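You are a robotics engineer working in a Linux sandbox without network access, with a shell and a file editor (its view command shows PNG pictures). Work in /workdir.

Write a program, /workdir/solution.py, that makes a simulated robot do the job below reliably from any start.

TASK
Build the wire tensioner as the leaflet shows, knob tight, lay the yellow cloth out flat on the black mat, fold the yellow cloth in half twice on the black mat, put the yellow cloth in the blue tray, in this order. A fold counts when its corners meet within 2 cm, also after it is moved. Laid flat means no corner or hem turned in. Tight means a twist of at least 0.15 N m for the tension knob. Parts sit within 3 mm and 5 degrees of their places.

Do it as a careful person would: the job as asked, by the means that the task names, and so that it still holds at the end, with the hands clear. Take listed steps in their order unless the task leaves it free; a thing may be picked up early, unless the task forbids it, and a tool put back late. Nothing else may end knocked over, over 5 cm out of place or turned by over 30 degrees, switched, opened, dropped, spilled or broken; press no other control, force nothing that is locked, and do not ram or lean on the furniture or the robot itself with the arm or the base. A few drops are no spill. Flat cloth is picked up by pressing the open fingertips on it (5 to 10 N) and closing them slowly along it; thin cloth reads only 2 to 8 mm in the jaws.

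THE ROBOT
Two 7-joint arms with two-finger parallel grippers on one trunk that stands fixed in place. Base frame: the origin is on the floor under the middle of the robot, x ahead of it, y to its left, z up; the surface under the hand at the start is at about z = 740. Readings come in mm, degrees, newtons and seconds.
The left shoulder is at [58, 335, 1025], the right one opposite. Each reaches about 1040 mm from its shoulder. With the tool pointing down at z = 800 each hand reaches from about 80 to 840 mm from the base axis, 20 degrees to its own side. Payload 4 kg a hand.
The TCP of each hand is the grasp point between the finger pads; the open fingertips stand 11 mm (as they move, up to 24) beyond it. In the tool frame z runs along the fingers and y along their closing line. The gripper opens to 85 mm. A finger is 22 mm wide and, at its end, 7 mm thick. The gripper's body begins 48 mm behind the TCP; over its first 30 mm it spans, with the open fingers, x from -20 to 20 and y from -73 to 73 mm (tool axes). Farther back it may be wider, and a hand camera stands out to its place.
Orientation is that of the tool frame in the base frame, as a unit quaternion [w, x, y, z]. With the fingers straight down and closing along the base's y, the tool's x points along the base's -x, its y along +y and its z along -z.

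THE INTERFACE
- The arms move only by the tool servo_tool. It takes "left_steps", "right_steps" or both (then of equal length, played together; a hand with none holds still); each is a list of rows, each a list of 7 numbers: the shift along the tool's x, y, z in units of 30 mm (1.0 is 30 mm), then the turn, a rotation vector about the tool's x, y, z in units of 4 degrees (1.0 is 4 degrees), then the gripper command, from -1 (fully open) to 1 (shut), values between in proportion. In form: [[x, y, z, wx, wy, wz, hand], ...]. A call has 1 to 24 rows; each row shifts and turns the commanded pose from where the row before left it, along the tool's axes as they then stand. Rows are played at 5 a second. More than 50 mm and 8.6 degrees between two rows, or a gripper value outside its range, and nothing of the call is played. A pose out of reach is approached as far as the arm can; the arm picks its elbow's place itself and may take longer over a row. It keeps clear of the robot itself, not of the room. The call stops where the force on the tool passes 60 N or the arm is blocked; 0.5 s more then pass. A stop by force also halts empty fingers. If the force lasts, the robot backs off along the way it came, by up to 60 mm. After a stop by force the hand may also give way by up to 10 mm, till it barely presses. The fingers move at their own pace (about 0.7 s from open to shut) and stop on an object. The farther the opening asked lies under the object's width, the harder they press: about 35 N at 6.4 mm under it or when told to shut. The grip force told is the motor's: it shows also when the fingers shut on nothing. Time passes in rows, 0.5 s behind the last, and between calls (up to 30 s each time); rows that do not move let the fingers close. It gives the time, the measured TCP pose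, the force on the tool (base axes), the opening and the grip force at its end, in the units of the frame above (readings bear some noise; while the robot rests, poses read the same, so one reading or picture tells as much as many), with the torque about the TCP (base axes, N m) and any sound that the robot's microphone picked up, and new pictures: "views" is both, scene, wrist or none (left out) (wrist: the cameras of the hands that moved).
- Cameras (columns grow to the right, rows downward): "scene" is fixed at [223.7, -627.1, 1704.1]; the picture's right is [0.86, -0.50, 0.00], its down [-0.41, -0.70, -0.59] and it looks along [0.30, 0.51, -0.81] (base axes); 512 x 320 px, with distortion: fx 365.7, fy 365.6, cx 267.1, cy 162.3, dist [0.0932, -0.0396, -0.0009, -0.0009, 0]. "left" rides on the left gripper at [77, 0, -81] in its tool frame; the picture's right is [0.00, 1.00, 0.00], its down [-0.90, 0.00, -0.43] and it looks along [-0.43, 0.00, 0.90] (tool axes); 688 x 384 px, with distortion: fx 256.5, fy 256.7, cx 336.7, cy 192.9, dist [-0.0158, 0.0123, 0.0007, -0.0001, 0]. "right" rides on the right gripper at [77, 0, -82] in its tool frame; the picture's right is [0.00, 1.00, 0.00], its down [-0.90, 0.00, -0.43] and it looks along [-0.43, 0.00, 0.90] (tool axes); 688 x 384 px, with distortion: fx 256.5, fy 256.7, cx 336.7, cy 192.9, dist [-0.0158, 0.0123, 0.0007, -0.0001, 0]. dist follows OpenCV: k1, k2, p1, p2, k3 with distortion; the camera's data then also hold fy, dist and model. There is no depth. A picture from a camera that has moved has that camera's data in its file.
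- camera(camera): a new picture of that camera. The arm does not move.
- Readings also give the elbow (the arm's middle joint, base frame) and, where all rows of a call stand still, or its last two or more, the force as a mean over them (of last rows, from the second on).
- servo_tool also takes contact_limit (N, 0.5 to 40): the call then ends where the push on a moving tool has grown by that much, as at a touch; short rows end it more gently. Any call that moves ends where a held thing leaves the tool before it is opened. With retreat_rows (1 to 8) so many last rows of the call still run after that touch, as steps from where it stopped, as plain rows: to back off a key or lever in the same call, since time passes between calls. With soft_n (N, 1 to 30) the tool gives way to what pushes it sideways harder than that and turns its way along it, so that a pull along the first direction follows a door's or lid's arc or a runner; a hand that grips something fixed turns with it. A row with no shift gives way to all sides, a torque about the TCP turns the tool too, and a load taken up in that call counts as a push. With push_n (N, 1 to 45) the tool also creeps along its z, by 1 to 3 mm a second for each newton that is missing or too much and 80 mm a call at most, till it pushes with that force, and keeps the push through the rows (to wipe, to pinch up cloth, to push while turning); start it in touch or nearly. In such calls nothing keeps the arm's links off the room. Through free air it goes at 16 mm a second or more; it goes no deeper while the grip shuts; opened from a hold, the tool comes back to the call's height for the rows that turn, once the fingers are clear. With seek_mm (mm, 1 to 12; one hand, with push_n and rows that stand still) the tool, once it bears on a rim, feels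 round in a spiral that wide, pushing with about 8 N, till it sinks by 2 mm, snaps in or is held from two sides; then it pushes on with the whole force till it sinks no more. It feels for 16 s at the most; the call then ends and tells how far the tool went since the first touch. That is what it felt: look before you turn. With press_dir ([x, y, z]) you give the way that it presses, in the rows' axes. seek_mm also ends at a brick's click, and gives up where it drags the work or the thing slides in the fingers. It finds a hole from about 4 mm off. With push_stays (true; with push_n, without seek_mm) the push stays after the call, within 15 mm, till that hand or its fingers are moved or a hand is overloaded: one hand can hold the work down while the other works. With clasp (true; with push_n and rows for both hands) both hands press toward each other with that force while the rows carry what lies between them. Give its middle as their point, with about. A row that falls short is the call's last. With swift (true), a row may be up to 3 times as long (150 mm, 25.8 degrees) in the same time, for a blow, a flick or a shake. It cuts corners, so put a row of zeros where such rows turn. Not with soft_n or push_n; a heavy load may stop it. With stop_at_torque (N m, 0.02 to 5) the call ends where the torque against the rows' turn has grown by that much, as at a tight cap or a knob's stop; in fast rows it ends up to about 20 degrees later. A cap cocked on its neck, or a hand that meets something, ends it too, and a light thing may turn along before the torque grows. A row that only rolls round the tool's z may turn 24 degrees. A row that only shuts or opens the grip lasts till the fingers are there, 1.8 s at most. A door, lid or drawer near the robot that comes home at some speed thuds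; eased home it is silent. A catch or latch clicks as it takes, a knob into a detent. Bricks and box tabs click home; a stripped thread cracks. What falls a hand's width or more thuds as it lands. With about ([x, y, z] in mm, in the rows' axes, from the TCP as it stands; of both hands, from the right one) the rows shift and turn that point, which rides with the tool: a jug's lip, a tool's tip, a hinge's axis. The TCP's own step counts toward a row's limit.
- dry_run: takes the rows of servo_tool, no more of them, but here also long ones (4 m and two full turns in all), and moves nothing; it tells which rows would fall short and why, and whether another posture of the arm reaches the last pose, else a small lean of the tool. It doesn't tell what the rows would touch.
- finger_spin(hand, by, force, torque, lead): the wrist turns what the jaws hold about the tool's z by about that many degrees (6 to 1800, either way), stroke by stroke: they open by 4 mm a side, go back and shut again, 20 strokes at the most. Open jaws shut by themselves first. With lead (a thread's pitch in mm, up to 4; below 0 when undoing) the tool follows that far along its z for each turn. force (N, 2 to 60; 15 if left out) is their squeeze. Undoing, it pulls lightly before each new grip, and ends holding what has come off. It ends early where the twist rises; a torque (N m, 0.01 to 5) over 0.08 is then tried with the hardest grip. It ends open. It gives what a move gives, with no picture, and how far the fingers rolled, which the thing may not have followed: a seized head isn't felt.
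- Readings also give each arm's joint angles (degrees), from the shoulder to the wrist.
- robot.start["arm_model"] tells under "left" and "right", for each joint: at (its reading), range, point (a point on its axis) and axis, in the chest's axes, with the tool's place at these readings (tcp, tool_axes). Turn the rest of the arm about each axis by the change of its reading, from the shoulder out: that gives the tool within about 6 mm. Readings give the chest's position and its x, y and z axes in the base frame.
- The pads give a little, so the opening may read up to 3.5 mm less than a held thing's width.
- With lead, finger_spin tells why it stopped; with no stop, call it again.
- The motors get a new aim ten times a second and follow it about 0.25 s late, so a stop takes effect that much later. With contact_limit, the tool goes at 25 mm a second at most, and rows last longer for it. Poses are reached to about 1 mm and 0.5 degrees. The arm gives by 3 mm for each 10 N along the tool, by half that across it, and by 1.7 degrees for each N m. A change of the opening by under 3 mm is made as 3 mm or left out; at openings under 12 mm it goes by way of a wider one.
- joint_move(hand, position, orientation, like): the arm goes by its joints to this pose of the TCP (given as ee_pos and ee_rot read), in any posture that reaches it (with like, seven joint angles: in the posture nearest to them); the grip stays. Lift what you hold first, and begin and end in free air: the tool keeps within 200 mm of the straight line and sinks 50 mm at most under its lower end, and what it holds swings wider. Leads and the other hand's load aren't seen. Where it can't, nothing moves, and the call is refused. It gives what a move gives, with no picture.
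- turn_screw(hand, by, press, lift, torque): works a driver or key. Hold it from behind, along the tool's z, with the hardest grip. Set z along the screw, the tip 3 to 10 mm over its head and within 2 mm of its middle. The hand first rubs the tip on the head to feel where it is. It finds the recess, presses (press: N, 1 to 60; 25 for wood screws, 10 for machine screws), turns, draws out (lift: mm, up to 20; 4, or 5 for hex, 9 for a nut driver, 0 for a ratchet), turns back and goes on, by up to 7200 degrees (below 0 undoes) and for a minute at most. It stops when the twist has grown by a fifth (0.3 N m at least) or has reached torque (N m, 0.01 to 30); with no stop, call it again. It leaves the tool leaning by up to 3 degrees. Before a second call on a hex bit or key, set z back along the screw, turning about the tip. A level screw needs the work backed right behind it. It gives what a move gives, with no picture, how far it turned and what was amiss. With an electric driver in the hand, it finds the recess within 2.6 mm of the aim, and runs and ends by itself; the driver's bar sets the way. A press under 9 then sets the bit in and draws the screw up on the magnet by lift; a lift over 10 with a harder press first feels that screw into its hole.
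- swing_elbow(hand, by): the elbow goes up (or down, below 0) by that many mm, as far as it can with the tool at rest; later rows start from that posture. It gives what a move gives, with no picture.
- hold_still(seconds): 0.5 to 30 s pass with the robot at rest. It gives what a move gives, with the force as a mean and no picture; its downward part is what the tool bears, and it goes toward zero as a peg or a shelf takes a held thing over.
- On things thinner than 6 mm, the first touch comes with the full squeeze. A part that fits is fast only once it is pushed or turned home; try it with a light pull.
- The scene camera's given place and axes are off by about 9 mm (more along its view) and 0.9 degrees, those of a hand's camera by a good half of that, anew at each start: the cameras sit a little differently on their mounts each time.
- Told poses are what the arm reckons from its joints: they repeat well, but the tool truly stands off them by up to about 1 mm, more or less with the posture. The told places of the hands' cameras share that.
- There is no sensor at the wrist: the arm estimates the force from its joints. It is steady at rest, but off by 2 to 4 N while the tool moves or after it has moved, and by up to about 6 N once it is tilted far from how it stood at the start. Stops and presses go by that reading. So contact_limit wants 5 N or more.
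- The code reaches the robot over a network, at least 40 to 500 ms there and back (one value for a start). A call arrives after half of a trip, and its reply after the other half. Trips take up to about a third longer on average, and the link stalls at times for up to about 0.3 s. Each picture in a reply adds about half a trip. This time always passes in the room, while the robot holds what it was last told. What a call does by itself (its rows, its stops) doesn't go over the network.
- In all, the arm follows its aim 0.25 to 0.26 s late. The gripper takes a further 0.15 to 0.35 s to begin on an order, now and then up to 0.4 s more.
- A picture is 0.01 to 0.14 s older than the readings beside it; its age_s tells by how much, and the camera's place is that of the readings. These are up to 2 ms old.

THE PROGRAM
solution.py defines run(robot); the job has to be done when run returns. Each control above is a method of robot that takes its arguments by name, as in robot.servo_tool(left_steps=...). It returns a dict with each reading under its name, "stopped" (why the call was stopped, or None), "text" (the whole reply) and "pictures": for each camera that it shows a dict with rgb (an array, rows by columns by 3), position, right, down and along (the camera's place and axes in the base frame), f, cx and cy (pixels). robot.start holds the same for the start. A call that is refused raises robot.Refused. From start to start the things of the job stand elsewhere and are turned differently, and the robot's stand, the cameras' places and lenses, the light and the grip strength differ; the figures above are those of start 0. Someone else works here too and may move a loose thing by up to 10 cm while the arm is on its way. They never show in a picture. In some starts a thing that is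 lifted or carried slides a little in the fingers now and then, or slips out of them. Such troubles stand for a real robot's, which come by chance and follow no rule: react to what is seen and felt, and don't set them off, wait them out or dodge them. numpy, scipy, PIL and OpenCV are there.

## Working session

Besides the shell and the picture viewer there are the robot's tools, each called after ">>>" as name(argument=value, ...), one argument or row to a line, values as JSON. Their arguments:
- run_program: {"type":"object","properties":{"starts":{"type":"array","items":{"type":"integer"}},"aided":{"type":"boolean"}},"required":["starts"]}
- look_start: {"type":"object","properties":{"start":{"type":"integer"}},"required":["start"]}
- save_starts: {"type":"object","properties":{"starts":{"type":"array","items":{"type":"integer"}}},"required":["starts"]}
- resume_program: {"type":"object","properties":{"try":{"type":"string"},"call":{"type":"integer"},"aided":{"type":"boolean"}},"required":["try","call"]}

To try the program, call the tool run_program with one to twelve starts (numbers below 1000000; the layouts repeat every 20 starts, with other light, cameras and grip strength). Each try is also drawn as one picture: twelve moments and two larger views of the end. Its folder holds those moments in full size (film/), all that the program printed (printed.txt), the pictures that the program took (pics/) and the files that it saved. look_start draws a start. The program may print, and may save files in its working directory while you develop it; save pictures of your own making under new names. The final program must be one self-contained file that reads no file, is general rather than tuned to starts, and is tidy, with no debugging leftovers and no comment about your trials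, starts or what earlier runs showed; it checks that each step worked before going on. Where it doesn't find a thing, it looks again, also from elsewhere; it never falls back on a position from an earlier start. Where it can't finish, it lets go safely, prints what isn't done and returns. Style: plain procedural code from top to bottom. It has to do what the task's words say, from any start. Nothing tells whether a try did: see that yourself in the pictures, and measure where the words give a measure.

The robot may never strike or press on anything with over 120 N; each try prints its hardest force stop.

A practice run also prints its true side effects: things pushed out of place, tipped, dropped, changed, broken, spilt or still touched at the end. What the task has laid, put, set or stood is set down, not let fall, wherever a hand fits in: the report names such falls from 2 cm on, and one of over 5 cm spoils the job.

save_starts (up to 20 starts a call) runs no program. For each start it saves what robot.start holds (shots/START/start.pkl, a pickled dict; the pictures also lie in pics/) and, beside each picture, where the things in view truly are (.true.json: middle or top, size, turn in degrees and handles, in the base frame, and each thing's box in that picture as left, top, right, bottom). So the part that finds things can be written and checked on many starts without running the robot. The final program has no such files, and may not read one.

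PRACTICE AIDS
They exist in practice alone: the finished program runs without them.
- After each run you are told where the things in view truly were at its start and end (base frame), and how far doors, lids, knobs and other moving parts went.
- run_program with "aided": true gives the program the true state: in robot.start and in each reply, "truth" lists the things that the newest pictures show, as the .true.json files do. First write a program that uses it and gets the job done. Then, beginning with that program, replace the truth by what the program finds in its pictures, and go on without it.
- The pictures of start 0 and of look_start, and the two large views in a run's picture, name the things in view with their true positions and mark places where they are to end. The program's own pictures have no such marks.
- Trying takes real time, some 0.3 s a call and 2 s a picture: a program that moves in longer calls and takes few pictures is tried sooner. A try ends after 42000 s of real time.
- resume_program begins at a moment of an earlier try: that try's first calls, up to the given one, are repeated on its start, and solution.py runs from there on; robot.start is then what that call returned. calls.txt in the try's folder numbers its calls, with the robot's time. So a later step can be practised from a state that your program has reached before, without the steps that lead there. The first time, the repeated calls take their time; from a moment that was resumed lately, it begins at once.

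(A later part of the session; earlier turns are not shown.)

>>> run_program(
  starts=[203,197,1099,1024,1074,1072,1048,1013,1040,1073,1029,1056],
  aided=true,
)

```text
start 203: the program ran to its end; ended at 2023 s after 984 calls; force stops 0; side effects: none; picture: runs/137_start203/film.png
truly, at the start (base frame, mm): tensioner foot middle [490.0, -413.0, 791.0], turned -176.0 degrees; pressure disc middle [415.0, -210.0, 744.0], turned -37.0 degrees; felt pad middle [583.0, -259.0, 745.0], turned -68.0 degrees; felt pad middle [514.0, -241.0, 745.0], turned 12.0 degrees; pressure disc middle [647.0, -254.0, 744.0], turned 130.0 degrees; buffer sleeve middle [655.0, -356.0, 751.0], turned -46.0 degrees; thrust collar middle [652.0, -477.0, 744.0], turned 154.0 degrees; tension knob middle [749.0, -205.0, 748.0], turned -91.0 degrees; yellow cloth middle [859.0, 369.0, 760.0], its own corners [[889.0, 444.0, 781.0], [775.0, 437.0, 745.0], [804.0, 286.0, 776.0], [921.0, 298.0, 745.0]], 24% lying open; black mat top [595.0, 50.0, 742.0], turned -90.0 degrees; tray top [522.0, 398.0, 744.0], turned -91.0 degrees; blue tray middle [522.0, 398.0, 752.0], turned -91.0 degrees
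truly, at the end (base frame, mm): tensioner foot middle [491.0, -412.0, 791.0], turned -175.0 degrees; pressure disc middle [491.0, -413.0, 794.0], turned -33.0 degrees; felt pad middle [491.0, -412.0, 775.0], turned -61.0 degrees; pressure disc middle [491.0, -413.0, 766.0], turned 140.0 degrees; buffer sleeve middle [491.0, -412.0, 809.0], turned -40.0 degrees; tension knob middle [491.0, -412.0, 837.0], turned -116.0 degrees; yellow cloth middle [572.0, 66.0, 744.0], its own corners [[400.0, -89.0, 745.0], [399.0, 212.0, 749.0], [737.0, 212.0, 744.0], [731.0, -81.0, 751.0]], 100% lying open; black mat top [595.0, 50.0, 742.0], turned -90.0 degrees; tray top [522.0, 398.0, 744.0], turned -91.0 degrees; blue tray middle [522.0, 398.0, 752.0], turned -91.0 degrees
Not done: fold the cloth twice, put the cloth in the tray (time cap).

start 197: the program ran to its end; ended at 813 s after 435 calls; force stops 0; side effects: none; picture: runs/137_start197/film.png
truly, at the start (base frame, mm): tensioner foot middle [304.0, -254.0, 793.0], turned -117.0 degrees; pressure disc middle [509.0, -240.0, 744.0], turned 166.0 degrees; felt pad middle [461.0, -403.0, 745.0], turned 151.0 degrees; felt pad middle [374.0, -502.0, 745.0], turned 114.0 degrees; pressure disc middle [359.0, -368.0, 744.0], turned 151.0 degrees; buffer sleeve middle [528.0, -341.0, 751.0], turned -96.0 degrees; thrust collar middle [570.0, -413.0, 744.0], turned -173.0 degrees; tension knob middle [478.0, -315.0, 748.0], turned -139.0 degrees; yellow cloth middle [632.0, 329.0, 760.0], its own corners [[674.0, 398.0, 781.0], [561.0, 411.0, 745.0], [564.0, 257.0, 776.0], [681.0, 249.0, 745.0]], 24% lying open; black mat top [445.0, 0.0, 742.0], turned -90.0 degrees; tray top [356.0, 356.0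, 744.0], turned -87.0 degrees; tensioner leaflet middle [795.0, -451.0, 873.0], turned -83.0 degrees; blue tray middle [356.0, 356.0, 752.0], turned -87.0 degrees
truly, at the end (base frame, mm): tensioner foot middle [304.0, -254.0, 793.0], turned -114.0 degrees; pressure disc middle [304.0, -254.0, 795.0], turned 156.0 degrees; tension knob middle [304.0, -255.0, 838.0], turned -180.0 degrees; yellow cloth middle [361.0, 361.0, 752.0], its own corners [[309.0, 275.0, 745.0], [315.0, 278.0, 747.0], [303.0, 275.0, 749.0], [307.0, 273.0, 751.0]], 25% lying open; black mat top [445.0, 0.0, 742.0], turned -90.0 degrees; tray top [355.0, 355.0, 744.0], turned -87.0 degrees; blue tray middle [355.0, 355.0, 752.0], turned -87.0 degrees; white tub middle [629.0, 330.0, 760.0], turned -90.0 degrees

start 1099: the program ran to its end; ended at 2045 s after 909 calls; force stops 0; side effects: none; picture: runs/137_start1099/film.png
truly, at the start (base frame, mm): tensioner foot middle [384.0, -288.0, 791.0], turned -42.0 degrees; pressure disc middle [331.0, -391.0, 744.0], turned 88.0 degrees; felt pad middle [546.0, -353.0, 745.0], turned -71.0 degrees; felt pad middle [337.0, -467.0, 745.0], turned -81.0 degrees; pressure disc middle [633.0, -472.0, 744.0], turned 1.0 degrees; buffer sleeve middle [452.0, -411.0, 751.0], turned -80.0 degrees; thrust collar middle [487.0, -337.0, 744.0], turned -123.0 degrees; tension knob middle [501.0, -258.0, 748.0], turned 170.0 degrees; yellow cloth middle [621.0, 359.0, 760.0], its own corners [[642.0, 438.0, 781.0], [530.0, 418.0, 745.0], [576.0, 271.0, 776.0], [690.0, 296.0, 745.0]], 24% lying open; black mat top [445.0, 0.0, 742.0], turned -90.0 degrees; tray top [368.0, 369.0, 744.0], turned -86.0 degrees; tensioner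 leaflet middle [799.0, -282.0, 873.0], turned -83.0 degrees; blue tray middle [368.0, 369.0, 752.0], turned -86.0 degrees; white tub middle [620.0, 360.0, 760.0], turned -73.0 degrees
truly, at the end (base frame, mm): tensioner foot middle [385.0, -288.0, 791.0], turned -42.0 degrees; pressure disc middle [385.0, -288.0, 766.0], turned 93.0 degrees; pressure disc middle [385.0, -288.0, 794.0], turned -1.0 degrees; tension knob middle [385.0, -288.0, 837.0], turned 122.0 degrees; yellow cloth middle [475.0, 28.0, 744.0], its own corners [[648.0, 176.0, 743.0], [610.0, -89.0, 743.0], [307.0, -117.0, 746.0], [317.0, 176.0, 747.0]], 100% lying open; black mat top [445.0, 0.0, 742.0], turned -90.0 degrees; tray top [368.0, 369.0, 744.0], turned -86.0 degrees; blue tray middle [368.0, 369.0, 752.0], turned -86.0 degrees; white tub middle [618.0, 356.0, 760.0], turned -72.0 degrees
Not done: lay the cloth out flat, fold the cloth twice, put the cloth in the tray (time cap).

start 1024: the program ran to its end; ended at 1073 s after 590 calls; force stops 0; side effects: none; picture: runs/137_start1024/film.png
truly, at the start (base frame, mm): tensioner foot middle [449.0, -151.0, 793.0], turned -47.0 degrees; pressure disc middle [615.0, -355.0, 744.0], turned 159.0 degrees; felt pad middle [322.0, -369.0, 745.0], turned 55.0 degrees; felt pad middle [251.0, -208.0, 745.0], turned -72.0 degrees; pressure disc middle [372.0, -280.0, 744.0], turned -3.0 degrees; buffer sleeve middle [503.0, -319.0, 751.0], turned 49.0 degrees; thrust collar middle [314.0, -231.0, 744.0], turned -3.0 degrees; tension knob middle [619.0, -211.0, 748.0], turned 51.0 degrees; yellow cloth middle [699.0, 408.0, 760.0], its own corners [[774.0, 438.0, 781.0], [691.0, 516.0, 745.0], [601.0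, 392.0, 776.0], [690.0, 315.0, 745.0]], 25% lying open; black mat top [445.0, 100.0, 742.0], turned -90.0 degrees; tray top [351.0, 457.0, 744.0], turned -91.0 degrees; blue tray middle [351.0, 457.0, 752.0], turned -91.0 degrees; white tub middle [699.0, 410.0, 760.0], turned -127.0 degrees
truly, at the end (base frame, mm): tensioner foot middle [450.0, -151.0, 793.0], turned -45.0 degrees; pressure disc middle [451.0, -152.0, 795.0], turned 159.0 degrees; felt pad middle [451.0, -151.0, 776.0], turned 59.0 degrees; pressure disc middle [451.0, -151.0, 767.0], turned 2.0 degrees; buffer sleeve middle [450.0, -152.0, 810.0], turned 54.0 degrees; tension knob middle [450.0, -152.0, 838.0], turned 36.0 degrees; yellow cloth middle [355.0, 460.0, 751.0], its own corners [[291.0, 379.0, 745.0], [294.0, 377.0, 746.0], [294.0, 379.0, 748.0], [295.0, 382.0, 751.0]], 25% lying open; black mat top [445.0, 100.0, 742.0], turned -90.0 degrees; tray top [350.0, 456.0, 744.0], turned -91.0 degrees; blue tray middle [350.0, 456.0, 752.0], turned -91.0 degrees; white tub middle [699.0, 410.0, 760.0], turned -127.0 degrees

start 1074: the program ran to its end; ended at 2029 s after 911 calls; force stops 0; side effects: none; picture: runs/137_start1074/film.png
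truly, at the start (base frame, mm): tensioner foot middle [469.0, -342.0, 791.0], turned -137.0 degrees; pressure disc middle [577.0, -414.0, 744.0], turned 88.0 degrees; felt pad middle [513.0, -531.0, 745.0], turned 113.0 degrees; felt pad middle [735.0, -361.0, 745.0], turned 47.0 degrees; pressure disc middle [594.0, -339.0, 744.0], turned -137.0 degrees; buffer sleeve middle [679.0, -408.0, 751.0], turned -51.0 degrees; thrust collar middle [675.0, -245.0, 744.0], turned 8.0 degrees; tension knob middle [735.0, -263.0, 748.0], turned -120.0 degrees; yellow cloth middle [756.0, 369.0, 760.0], its own corners [[794.0, 441.0, 781.0], [679.0, 446.0, 745.0], [692.0, 293.0, 776.0], [810.0, 292.0, 745.0]], 25% lying open; black mat top [595.0, 0.0, 742.0], turned -90.0 degrees; tray top [526.0, 374.0, 744.0], turned -86.0 degrees; blue tray middle [526.0, 374.0, 752.0], turned -86.0 degrees; white tub middle [755.0, 370.0, 760.0], turned -86.0 degrees
truly, at the end (base frame, mm): tensioner foot middle [470.0, -342.0, 791.0], turned -137.0 degrees; pressure disc middle [470.0, -341.0, 794.0], turned 89.0 degrees; felt pad middle [470.0, -342.0, 785.0], turned 117.0 degrees; felt pad middle [470.0, -341.0, 775.0], turned 53.0 degrees; pressure disc middle [470.0, -342.0, 766.0], turned -134.0 degrees; buffer sleeve middle [470.0, -342.0, 809.0], turned -55.0 degrees; tension knob middle [470.0, -342.0, 837.0], turned -146.0 degrees; yellow cloth middle [654.0, -8.0, 748.0], its own corners [[701.0, 219.0, 743.0], [547.0, 5.0, 763.0], [659.0, -206.0, 755.0], [520.0, -45.0, 743.0]], 49% lying open; black mat top [595.0, 0.0, 742.0], turned -90.0 degrees; tray top [526.0, 374.0, 744.0], turned -86.0 degrees; blue tray middle [526.0, 374.0, 752.0], turned -86.0 degrees
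Not done: lay the cloth out flat, fold the cloth twice, put the cloth in the tray (time cap).

start 1072: the program ran to its end; ended at 2037 s after 801 calls; force stops 0; side effects: none; picture: runs/137_start1072/film.png
truly, at the start (base frame, mm): tensioner foot middle [411.0, -223.0, 791.0], turned -16.0 degrees; pressure disc middle [368.0, -351.0, 744.0], turned -94.0 degrees; felt pad middle [426.0, -445.0, 745.0], turned -41.0 degrees; felt pad middle [451.0, -339.0, 745.0], turned -40.0 degrees; pressure disc middle [633.0, -401.0, 744.0], turned -124.0 degrees; buffer sleeve middle [563.0, -366.0, 751.0], turned 67.0 degrees; thrust collar middle [556.0, -221.0, 744.0], turned -55.0 degrees; tension knob middle [513.0, -309.0, 748.0], turned 173.0 degrees; yellow cloth middle [759.0, 366.0, 760.0], its own corners [[760.0, 447.0, 781.0], [656.0, 399.0, 745.0], [736.0, 269.0, 776.0], [841.0, 322.0, 745.0]], 25% lying open; black mat top [495.0, 50.0, 742.0], turned -90.0 degrees; tray top [417.0, 417.0, 744.0], turned -96.0 degrees; tensioner leaflet middle [862.0, -350.0, 873.0], turned -89.0 degrees; blue tray middle [417.0, 417.0, 752.0], turned -96.0 degrees
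truly, at the end (base frame, mm): tensioner foot middle [411.0, -222.0, 791.0], turned -16.0 degrees; yellow cloth middle [505.0, 80.0, 745.0], its own corners [[676.0, -75.0, 749.0], [590.0, 148.0, 751.0], [352.0, 235.0, 748.0], [346.0, -51.0, 751.0]], 89% lying open; blue tray middle [417.0, 417.0, 752.0], turned -96.0 degrees
Not done: lay the cloth out flat, fold the cloth twice, put the cloth in the tray (time cap).

start 1048: the program ran to its end; ended at 889 s after 490 calls; force stops 0; side effects: none; picture: runs/137_start1048/film.png
truly, at the start (base frame, mm): tensioner foot middle [299.0, -270.0, 791.0], turned 57.0 degrees; pressure disc middle [535.0, -383.0, 744.0], turned -142.0 degrees; felt pad middle [616.0, -297.0, 745.0], turned -73.0 degrees; felt pad middle [419.0, -187.0, 746.0], turned 84.0 degrees; pressure disc middle [332.0, -376.0, 744.0], turned -38.0 degrees; buffer sleeve middle [493.0, -266.0, 751.0], turned 159.0 degrees; thrust collar middle [358.0, -438.0, 744.0], turned 125.0 degrees; tension knob middle [493.0, -190.0, 748.0], turned 89.0 degrees; yellow cloth middle [733.0, 326.0, 760.0], its own corners [[756.0, 403.0, 781.0], [643.0, 388.0, 745.0], [684.0, 240.0, 776.0], [799.0, 260.0, 745.0]], 25% lying open; black mat top [445.0, 50.0, 742.0], turned -90.0 degrees; tray top [369.0, 403.0, 744.0], turned -91.0 degrees; tensioner leaflet middle [791.0, -278.0, 873.0], turned -96.0 degrees; blue tray middle [369.0, 403.0, 752.0], turned -91.0 degrees
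truly, at the end (base frame, mm): tensioner foot middle [299.0, -269.0, 791.0], turned 61.0 degrees; pressure disc middle [299.0, -270.0, 766.0], turned -135.0 degrees; pressure disc middle [299.0, -269.0, 794.0], turned -58.0 degrees; tension knob middle [299.0, -269.0, 837.0], turned 40.0 degrees; yellow cloth middle [380.0, 409.0, 751.0], its own corners [[318.0, 325.0, 745.0], [322.0, 324.0, 747.0], [321.0, 327.0, 749.0], [327.0, 325.0, 755.0]], 25% lying open; black mat top [445.0, 50.0, 742.0], turned -90.0 degrees; tray top [369.0, 403.0, 744.0], turned -91.0 degrees; blue tray middle [369.0, 403.0, 752.0], turned -91.0 degrees

start 1013: the program ran to its end; ended at 1102 s after 588 calls; force stops 0; side effects: none; picture: runs/137_start1013/film.png
truly, at the start (base frame, mm): tensioner foot middle [551.0, -277.0, 791.0], turned 122.0 degrees; pressure disc middle [424.0, -169.0, 744.0], turned 81.0 degrees; felt pad middle [355.0, -140.0, 745.0], turned -130.0 degrees; felt pad middle [510.0, -389.0, 745.0], turned 39.0 degrees; pressure disc middle [271.0, -157.0, 744.0], turned 4.0 degrees; buffer sleeve middle [372.0, -198.0, 751.0], turned 7.0 degrees; thrust collar middle [437.0, -300.0, 744.0], turned -31.0 degrees; tension knob middle [420.0, -361.0, 748.0], turned -113.0 degrees; yellow cloth middle [720.0, 406.0, 760.0], its own corners [[746.0, 483.0, 781.0], [632.0, 470.0, 745.0], [669.0, 321.0, 776.0], [785.0, 338.0, 745.0]], 24% lying open; black mat top [445.0, 100.0, 742.0], turned -90.0 degrees; tray top [371.0, 449.0, 744.0], turned -98.0 degrees; tensioner leaflet middle [780.0, -209.0, 873.0], turned -99.0 degrees; blue tray middle [371.0, 449.0, 752.0], turned -98.0 degrees
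truly, at the end (base frame, mm): tensioner foot middle [551.0, -276.0, 791.0], turned 122.0 degrees; pressure disc middle [551.0, -276.0, 766.0], turned 49.0 degrees; felt pad middle [551.0, -276.0, 775.0], turned -133.0 degrees; felt pad middle [551.0, -276.0, 785.0], turned 43.0 degrees; pressure disc middle [551.0, -275.0, 794.0], turned 6.0 degrees; buffer sleeve middle [551.0, -276.0, 809.0], turned 10.0 degrees; tension knob middle [551.0, -276.0, 837.0], turned -155.0 degrees; yellow cloth middle [375.0, 456.0, 752.0], its own corners [[309.0, 372.0, 746.0], [316.0, 372.0, 752.0], [314.0, 375.0, 745.0], [313.0, 371.0, 746.0]], 26% lying open; black mat top [445.0, 100.0, 742.0], turned -90.0 degrees; tray top [368.0, 446.0, 744.0], turned -97.0 degrees; blue tray middle [368.0, 446.0, 752.0], turned -97.0 degrees

start 1040: the program ran to its end; ended at 981 s after 503 calls; force stops 0; side effects: none; picture: runs/137_start1040/film.png
truly, at the start (base frame, mm): tensioner foot middle [398.0, -181.0, 791.0], turned -71.0 degrees; pressure disc middle [688.0, -153.0, 744.0], turned 79.0 degrees; felt pad middle [470.0, -303.0, 745.0], turned 131.0 degrees; felt pad middle [611.0, -285.0, 745.0], turned 156.0 degrees; pressure disc middle [634.0, -407.0, 744.0], turned 159.0 degrees; buffer sleeve middle [743.0, -267.0, 751.0], turned 164.0 degrees; thrust collar middle [453.0, -411.0, 744.0], turned 44.0 degrees; tension knob middle [607.0, -191.0, 748.0], turned -126.0 degrees; yellow cloth middle [811.0, 379.0, 760.0], its own corners [[813.0, 460.0, 781.0], [708.0, 413.0, 745.0], [788.0, 282.0, 776.0], [894.0, 334.0, 745.0]], 25% lying open; black mat top [545.0, 100.0, 742.0], turned -90.0 degrees; tray top [470.0, 471.0, 744.0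], turned -89.0 degrees; blue tray middle [470.0, 471.0, 752.0], turned -89.0 degrees
truly, at the end (base frame, mm): tensioner foot middle [469.0, -193.0, 791.0], turned -68.0 degrees; pressure disc middle [469.0, -193.0, 794.0], turned 160.0 degrees; tension knob middle [469.0, -193.0, 837.0], turned -176.0 degrees; yellow cloth middle [476.0, 476.0, 751.0], its own corners [[416.0, 392.0, 747.0], [421.0, 392.0, 748.0], [422.0, 389.0, 749.0], [425.0, 392.0, 751.0]], 25% lying open; black mat top [545.0, 100.0, 742.0], turned -90.0 degrees; blue tray middle [468.0, 468.0, 752.0], turned -89.0 degrees

start 1073: the program ran to its end; ended at 1623 s after 806 calls; force stops 0; side effects: none; picture: runs/137_start1073/film.png
truly, at the start (base frame, mm): tensioner foot middle [551.0, -276.0, 791.0], turned 122.0 degrees; pressure disc middle [424.0, -169.0, 744.0], turned 81.0 degrees; felt pad middle [355.0, -140.0, 745.0], turned -130.0 degrees; felt pad middle [510.0, -389.0, 745.0], turned 39.0 degrees; pressure disc middle [271.0, -157.0, 744.0], turned 4.0 degrees; buffer sleeve middle [372.0, -198.0, 751.0], turned 7.0 degrees; thrust collar middle [437.0, -300.0, 744.0], turned -31.0 degrees; tension knob middle [420.0, -361.0, 748.0], turned -113.0 degrees; yellow cloth middle [720.0, 406.0, 760.0], its own corners [[746.0, 483.0, 781.0], [632.0, 470.0, 745.0], [669.0, 321.0, 776.0], [785.0, 339.0, 745.0]], 24% lying open; black mat top [445.0, 100.0, 742.0], turned -90.0 degrees; tray top [371.0, 449.0, 744.0], turned -98.0 degrees; tensioner leaflet middle [780.0, -209.0, 873.0], turned -99.0 degrees; blue tray middle [371.0, 449.0, 752.0], turned -98.0 degrees
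truly, at the end (base frame, mm): tensioner foot middle [551.0, -276.0, 791.0], turned 122.0 degrees; pressure disc middle [551.0, -276.0, 766.0], turned 50.0 degrees; felt pad middle [551.0, -276.0, 775.0], turned -132.0 degrees; felt pad middle [551.0, -276.0, 785.0], turned 42.0 degrees; pressure disc middle [551.0, -276.0, 794.0], turned 6.0 degrees; buffer sleeve middle [551.0, -276.0, 809.0], turned 10.0 degrees; tension knob middle [551.0, -276.0, 837.0], turned -154.0 degrees; yellow cloth middle [377.0, 457.0, 751.0], its own corners [[302.0, 369.0, 752.0], [315.0, 375.0, 752.0], [313.0, 381.0, 745.0], [315.0, 378.0, 746.0]], 27% lying open; black mat top [445.0, 100.0, 742.0], turned -90.0 degrees; tray top [368.0, 446.0, 744.0], turned -97.0 degrees; blue tray middle [368.0, 446.0, 752.0], turned -97.0 degrees

start 1029: the program ran to its end; ended at 2055 s after 1019 calls; force stops 0; side effects: none; picture: runs/137_start1029/film.png
truly, at the start (base frame, mm): tensioner foot middle [307.0, -328.0, 793.0], turned -114.0 degrees; pressure disc middle [574.0, -379.0, 744.0], turned -83.0 degrees; felt pad middle [567.0, -441.0, 745.0], turned 128.0 degrees; felt pad middle [344.0, -442.0, 745.0], turned 28.0 degrees; pressure disc middle [482.0, -363.0, 744.0], turned -120.0 degrees; buffer sleeve middle [571.0, -520.0, 751.0], turned -25.0 degrees; thrust collar middle [432.0, -520.0, 744.0], turned 115.0 degrees; tension knob middle [344.0, -547.0, 748.0], turned 75.0 degrees; yellow cloth middle [635.0, 286.0, 760.0], its own corners [[691.0, 345.0, 781.0], [583.0, 381.0, 745.0], [553.0, 231.0, 776.0], [666.0, 198.0, 745.0]], 24% lying open; black mat top [445.0, -50.0, 742.0], turned -90.0 degrees; tray top [368.0, 315.0, 744.0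], turned -93.0 degrees; tensioner leaflet middle [801.0, -455.0, 873.0], turned -80.0 degrees; blue tray middle [368.0, 315.0, 752.0], turned -93.0 degrees; white tub middle [634.0, 288.0, 760.0], turned -102.0 degrees
truly, at the end (base frame, mm): tensioner foot middle [307.0, -329.0, 793.0], turned -111.0 degrees; pressure disc middle [307.0, -330.0, 795.0], turned -84.0 degrees; felt pad middle [307.0, -329.0, 776.0], turned 23.0 degrees; pressure disc middle [307.0, -329.0, 767.0], turned -129.0 degrees; buffer sleeve middle [307.0, -330.0, 810.0], turned 168.0 degrees; tension knob middle [307.0, -330.0, 838.0], turned 50.0 degrees; yellow cloth middle [427.0, 17.0, 744.0], its own corners [[276.0, -156.0, 749.0], [570.0, -146.0, 751.0], [576.0, 181.0, 743.0], [329.0, 122.0, 743.0]], 98% lying open; black mat top [445.0, -50.0, 742.0], turned -90.0 degrees; tray top [367.0, 315.0, 744.0], turned -93.0 degrees; blue tray middle [367.0, 315.0, 752.0], turned -93.0 degrees; white tub middle [632.0, 288.0, 760.0], turned -103.0 degrees
Not done: lay the cloth out flat, fold the cloth twice, put the cloth in the tray (time cap).

start 1056: the program ran to its end; ended at 932 s after 494 calls; force stops 0; side effects: none; picture: runs/137_start1056/film.png
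truly, at the start (base frame, mm): tensioner foot middle [290.0, -242.0, 793.0], turned -170.0 degrees; pressure disc middle [613.0, -270.0, 744.0], turned 158.0 degrees; felt pad middle [445.0, -384.0, 745.0], turned -32.0 degrees; felt pad middle [276.0, -416.0, 745.0], turned 69.0 degrees; pressure disc middle [490.0, -249.0, 744.0], turned 120.0 degrees; buffer sleeve middle [577.0, -331.0, 751.0], turned 101.0 degrees; thrust collar middle [549.0, -277.0, 744.0], turned -5.0 degrees; tension knob middle [386.0, -297.0, 748.0], turned 92.0 degrees; yellow cloth middle [632.0, 363.0, 760.0], its own corners [[704.0, 399.0, 781.0], [615.0, 470.0, 745.0], [536.0, 339.0, 776.0], [630.0, 269.0, 745.0]], 25% lying open; black mat top [445.0, 0.0, 742.0], turned -90.0 degrees; tray top [358.0, 389.0, 744.0], turned -95.0 degrees; blue tray middle [358.0, 389.0, 752.0], turned -95.0 degrees; white tub middle [631.0, 365.0, 760.0], turned -122.0 degrees
truly, at the end (base frame, mm): tensioner foot middle [291.0, -241.0, 793.0], turned -171.0 degrees; pressure disc middle [291.0, -240.0, 795.0], turned 157.0 degrees; felt pad middle [291.0, -240.0, 776.0], turned -36.0 degrees; felt pad middle [291.0, -240.0, 786.0], turned 70.0 degrees; pressure disc middle [291.0, -240.0, 767.0], turned 111.0 degrees; buffer sleeve middle [291.0, -241.0, 810.0], turned 90.0 degrees; tension knob middle [291.0, -242.0, 838.0], turned 62.0 degrees; yellow cloth middle [360.0, 400.0, 754.0], its own corners [[292.0, 315.0, 747.0], [302.0, 317.0, 750.0], [301.0, 321.0, 745.0], [298.0, 316.0, 746.0]], 25% lying open; black mat top [445.0, 0.0, 742.0], turned -90.0 degrees; tray top [358.0, 388.0, 744.0], turned -95.0 degrees; blue tray middle [358.0, 388.0, 752.0], turned -95.0 degrees;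 white tub middle [631.0, 365.0, 760.0], turned -122.0 degrees
```

```bash
cd /workdir/dev; cp tmp 2>/dev/null; cp ../tmp/final.py ../solution.py; for s in 203 1099 1074 1072 1029 1073; do echo "== $s"; grep -E "BUILT|FLAT|FAIL|FOLD|TIPS|END |MET|packet\?|folded\?|TRAY|left the tool|PAT" ../runs/137_start$s/log.txt | sed -E 's/\|[0-9]+\|/|/; s/ tip \[.*\]\] max/ max/; s/ open .*//; s/(TIPS[0-9]+|FOLD.|PAT[0-9]+|TRAY) \[[^]]*\]/\1/; s/, /,/g' | cut -c1-110 | head -32; done
```

```text
== 203
[468|s65] BUILT
[739|s117] FLAT
[784|s121] FOLD1 [[-16,-22,1],[-17,-342,1],[-18,-341,-1]] max 343
[784|s121] folded? [-1.9  3.3 -2.8 -2.1] 1.011
[797|s124] TIPS3 [[-16,-22,1],[-17,-342,1],[-18,-341,-1]] max 343
[797|s124] END left 3.0
[813|s127] PAT48 [[-16,-22,1],[-17,-342,1],[-18,-341,-1]] max 343
[830|s130] TIPS18 [[-16,-22,2],[-17,-342,2],[-18,-341,0]] max 343
[830|s130] END right 18.2
[1171|s180] FLAT
[1245|s188] FOLD1 [[2,-4,1],[20,-342,2],[16,-337,0]] max 342
[1245|s188] folded? [-0.4  1.6 -1.7 -3.2] 0.993
[1258|s191] TIPS4 [[2,-4,1],[20,-342,2],[16,-337,0]] max 342
[1258|s191] END left 4.1
[1273|s194] TIPS5 [[2,-4,1],[20,-342,2],[16,-337,0]] max 342
[1273|s194] END right 5.2
[1273|s194] folded? [-0.4  1.6 -1.7 -3.2] 0.993
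[1340|s208] FOLD2 [[1,-2,1],[-5,11,10],[-2,-6,10]] max 17
[1340|s208] folded? [  -5.8 -163.1    6.2 -163.9] 0.524
[1340|s208] folded? [  -5.8 -163.1    6.2 -163.9] 0.524
[1340|s208] packet? [160. 182.] 0.262
[1352|s211] PAT17 [[1,-2,1],[-5,11,10],[-2,-6,10]] max 17
[1372|s214] PAT18 [[1,-2,1],[-1,10,3],[0,-7,8]] max 18
[1390|s217] TIPS18 [[1,-2,1],[-1,9,3],[0,-7,8]] max 17
[1390|s217] MET 17 seen 18.3 with bottom 18.3 covered [2.  9.5] bottom err [-1. -1.]
[1496|s225] !! stopped in row 3 (left hand): the held thing left the tool; the commanded pose is now the measu
[1677|s237] !! stopped in row 4 (left hand): the held thing left the tool; the commanded pose is now the measu
[1704|s239] !! stopped in row 12 (left hand): the held thing left the tool; the commanded pose is now the meas
[1983|s275] FLAT
== 1099
[530|s62] BUILT
[1121|s141] !! stopped in row 16 (left hand): the held thing left the tool; the commanded pose is now the meas
[1273|s172] FLAT
[1323|s176] FOLD1 [[-1,-6,20],[-9,-341,3],[-12,-340,1]] max 341
[1323|s176] folded? [ 2.4 -0.8  2.4 -0.3] 1.011
[1338|s179] PAT24 [[-1,-6,20],[-9,-341,3],[-12,-340,1]] max 341
[1359|s182] PAT26 [[-1,-6,20],[-9,-341,3],[-12,-340,1]] max 341
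[1379|s185] TIPS27 [[-1,-6,20],[-9,-341,3],[-12,-340,1]] max 341
[1379|s185] END left 27.0
[1538|s195] !! stopped in row 7 (right hand): the held thing left the tool; the commanded pose is now the meas
== 1074
[488|s67] BUILT
[564|s73] !! stopped in row 4 (left hand): the held thing left the tool; the commanded pose is now the measure
[618|s83] FLAT
[662|s87] FOLD1 [[3,-12,2],[-17,-343,5],[-20,-337,3]] max 343
[662|s87] folded? [-2.3  3.2  0.7 -0.6] 1.023
[674|s90] PAT25 [[3,-12,2],[-17,-343,5],[-20,-337,3]] max 343
[692|s93] PAT69 [[3,-12,2],[-17,-343,4],[-21,-337,2]] max 343
[709|s96] TIPS41 [[3,-12,2],[-18,-344,3],[-21,-338,2]] max 345
[709|s96] END left 41.9
[924|s124] FLAT
[999|s132] FOLD1 [[1,2,2],[17,-339,1],[11,-337,0]] max 341
[999|s132] folded? [-0.1  0.1  1.4 -6.2] 1.002
[1012|s135] TIPS2 [[1,2,2],[17,-339,1],[11,-337,0]] max 341
[1012|s135] END left 2.2
[1026|s138] PAT17 [[1,2,2],[17,-339,1],[11,-337,0]] max 341
[1044|s141] PAT17 [[1,2,2],[17,-339,1],[11,-337,0]] max 341
[1061|s144] TIPS23 [[2,2,2],[17,-339,1],[11,-337,0]] max 341
[1061|s144] END right 23.3
[1623|s182] !! stopped in row 4 (left hand): the held thing left the tool; the commanded pose is now the measu
[1773|s192] !! stopped in row 5 (left hand): the held thing left the tool; the commanded pose is now the measu
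[1796|s194] !! stopped in row 4 (right hand): the held thing left the tool; the commanded pose is now the meas
[1916|s202] !! stopped in row 6 (right hand): the held thing left the tool; the commanded pose is now the meas
[1998|s206] !! stopped in row 5 (left hand): the held thing left the tool; the commanded pose is now the measu
== 1072
[625|s66] BUILT
[806|s82] !! stopped in row 24 (left hand): the held thing left the tool; the commanded pose is now the measur
[885|s86] !! stopped in row 6 (right hand): the held thing left the tool; the commanded pose is now the measur
[1370|s125] FLAT
[1440|s131] FOLD1 [[0,1,12],[-13,-334,4],[-15,-334,0]] max 336
[1440|s131] folded? [-1.9 -1.  -0.6 -1.3] 1.009
[1457|s134] PAT32 [[0,1,12],[-13,-334,4],[-15,-334,0]] max 336
[1479|s137] PAT30 [[0,1,12],[-13,-334,3],[-16,-335,0]] max 336
[1500|s140] TIPS32 [[0,1,12],[-13,-334,3],[-16,-335,0]] max 336
[1500|s140] END left 32.4
== 1029
[250|s51] !! heard:thud stopped in row 6 (right hand): the held thing left the tool; the commanded pose is now
[653|s107] BUILT
[847|s149] FLAT
[892|s153] FOLD1 [[-1,-2,2],[-21,-340,4],[-21,-339,1]] max 341
[892|s153] folded? [-3.8  1.8  0.5  0.4] 0.992
[905|s156] TIPS5 [[-1,-2,2],[-21,-340,4],[-21,-339,1]] max 341
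[905|s156] END left 5.4
[921|s159] TIPS4 [[-1,-2,2],[-21,-340,4],[-21,-339,1]] max 341
[921|s159] END right 4.2
[921|s159] folded? [-3.8  1.8  0.5  0.4] 0.992
[991|s173] FOLD2 [[-1,-4,2],[-1,9,4],[1,-1,5]] max 13
[991|s173] folded? [ -10.2 -177.2    4.9 -166.9] 0.516
[991|s173] folded? [ -10.2 -177.2    4.9 -166.9] 0.516
[991|s173] packet? [161. 178.] 0.258
[1004|s176] TIPS9 [[-1,-4,2],[-1,9,4],[1,-1,5]] max 13
[1004|s176] MET 13 seen 9.5 with bottom 10.6 covered [ 0.8 10.5] bottom err [-1. -3.]
[1377|s223] FLAT
[1421|s227] FOLD1 [[0,0,2],[22,-339,2],[18,-339,0]] max 339
[1421|s227] folded? [-1.4  0.5 -0.5 -3. ] 0.99
[1436|s230] TIPS3 [[0,0,2],[22,-339,2],[18,-339,0]] max 339
[1436|s230] END left 3.2
[1451|s233] TIPS2 [[0,0,2],[22,-339,2],[18,-339,0]] max 339
[1451|s233] END right 2.2
[1451|s233] folded? [-1.4  0.5 -0.5 -3. ] 0.99
[1531|s247] FOLD2 [[1,2,1],[-2,8,2],[-5,-4,13]] max 17
[1531|s247] folded? [  -3.7 -171.3    2.3 -165.2] 0.507
[1531|s247] folded? [  -3.7 -171.3    2.3 -165.2] 0.507
[1531|s247] packet? [156. 179.] 0.254
[1544|s250] PAT17 [[1,2,1],[-2,8,2],[-5,-4,13]] max 17
[1562|s253] PAT15 [[1,2,1],[-2,8,2],[-5,-4,12]] max 16
[1580|s256] TIPS17 [[1,2,1],[-2,8,2],[-5,-4,12]] max 16
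[1580|s256] MET 16 seen 17.2 with bottom 17.2 covered [2.6 6.7] bottom err [-2.  2.]
== 1073
[423|s62] BUILT
[804|s90] !! stopped in row 6 (right hand): the held thing left the tool; the commanded pose is now the measur
[1288|s150] !! stopped in row 4 (left hand): the held thing left the tool; the commanded pose is now the measu
[1367|s171] FLAT
[1431|s179] FOLD1 [[-1,-2,10],[27,-338,3],[22,-337,2]] max 339
[1431|s179] folded? [-4.1  0.8  1.3  0.7] 1.0
[1444|s182] TIPS2 [[-1,-2,10],[27,-338,3],[22,-337,2]] max 339
[1444|s182] END left 2.2
[1459|s185] TIPS10 [[-1,-2,10],[27,-338,3],[22,-337,2]] max 339
[1459|s185] END right 10.9
[1459|s185] folded? [-4.1  0.8  1.3  0.7] 1.0
[1518|s199] FOLD2 [[2,-3,1],[13,6,6],[6,-4,6]] max 16
[1518|s199] folded? [   9.2 -167.2    1.2 -169.1] 0.522
[1518|s199] folded? [   9.2 -167.2    1.2 -169.1] 0.522
[1518|s199] packet? [162. 179.] 0.261
[1530|s202] TIPS13 [[2,-3,1],[13,6,6],[6,-4,6]] max 16
[1530|s202] MET 16 seen 13.2 with bottom 14.8 covered [12.1  9.9] bottom err [-2.  0.]
[1599|s216] TRAY [[2,-3,1],[15,6,7],[5,-4,7]] max 18
[1599|s216] packet? [167. 159.] 0.245
[1613|s219] TIPS3 [[2,-3,1],[15,6,7],[5,-4,7]] max 18
[1613|s219] MET 18 seen 3.2 with bottom 15.8 covered [12.1  9.9] bottom err [-2.  2.]
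```

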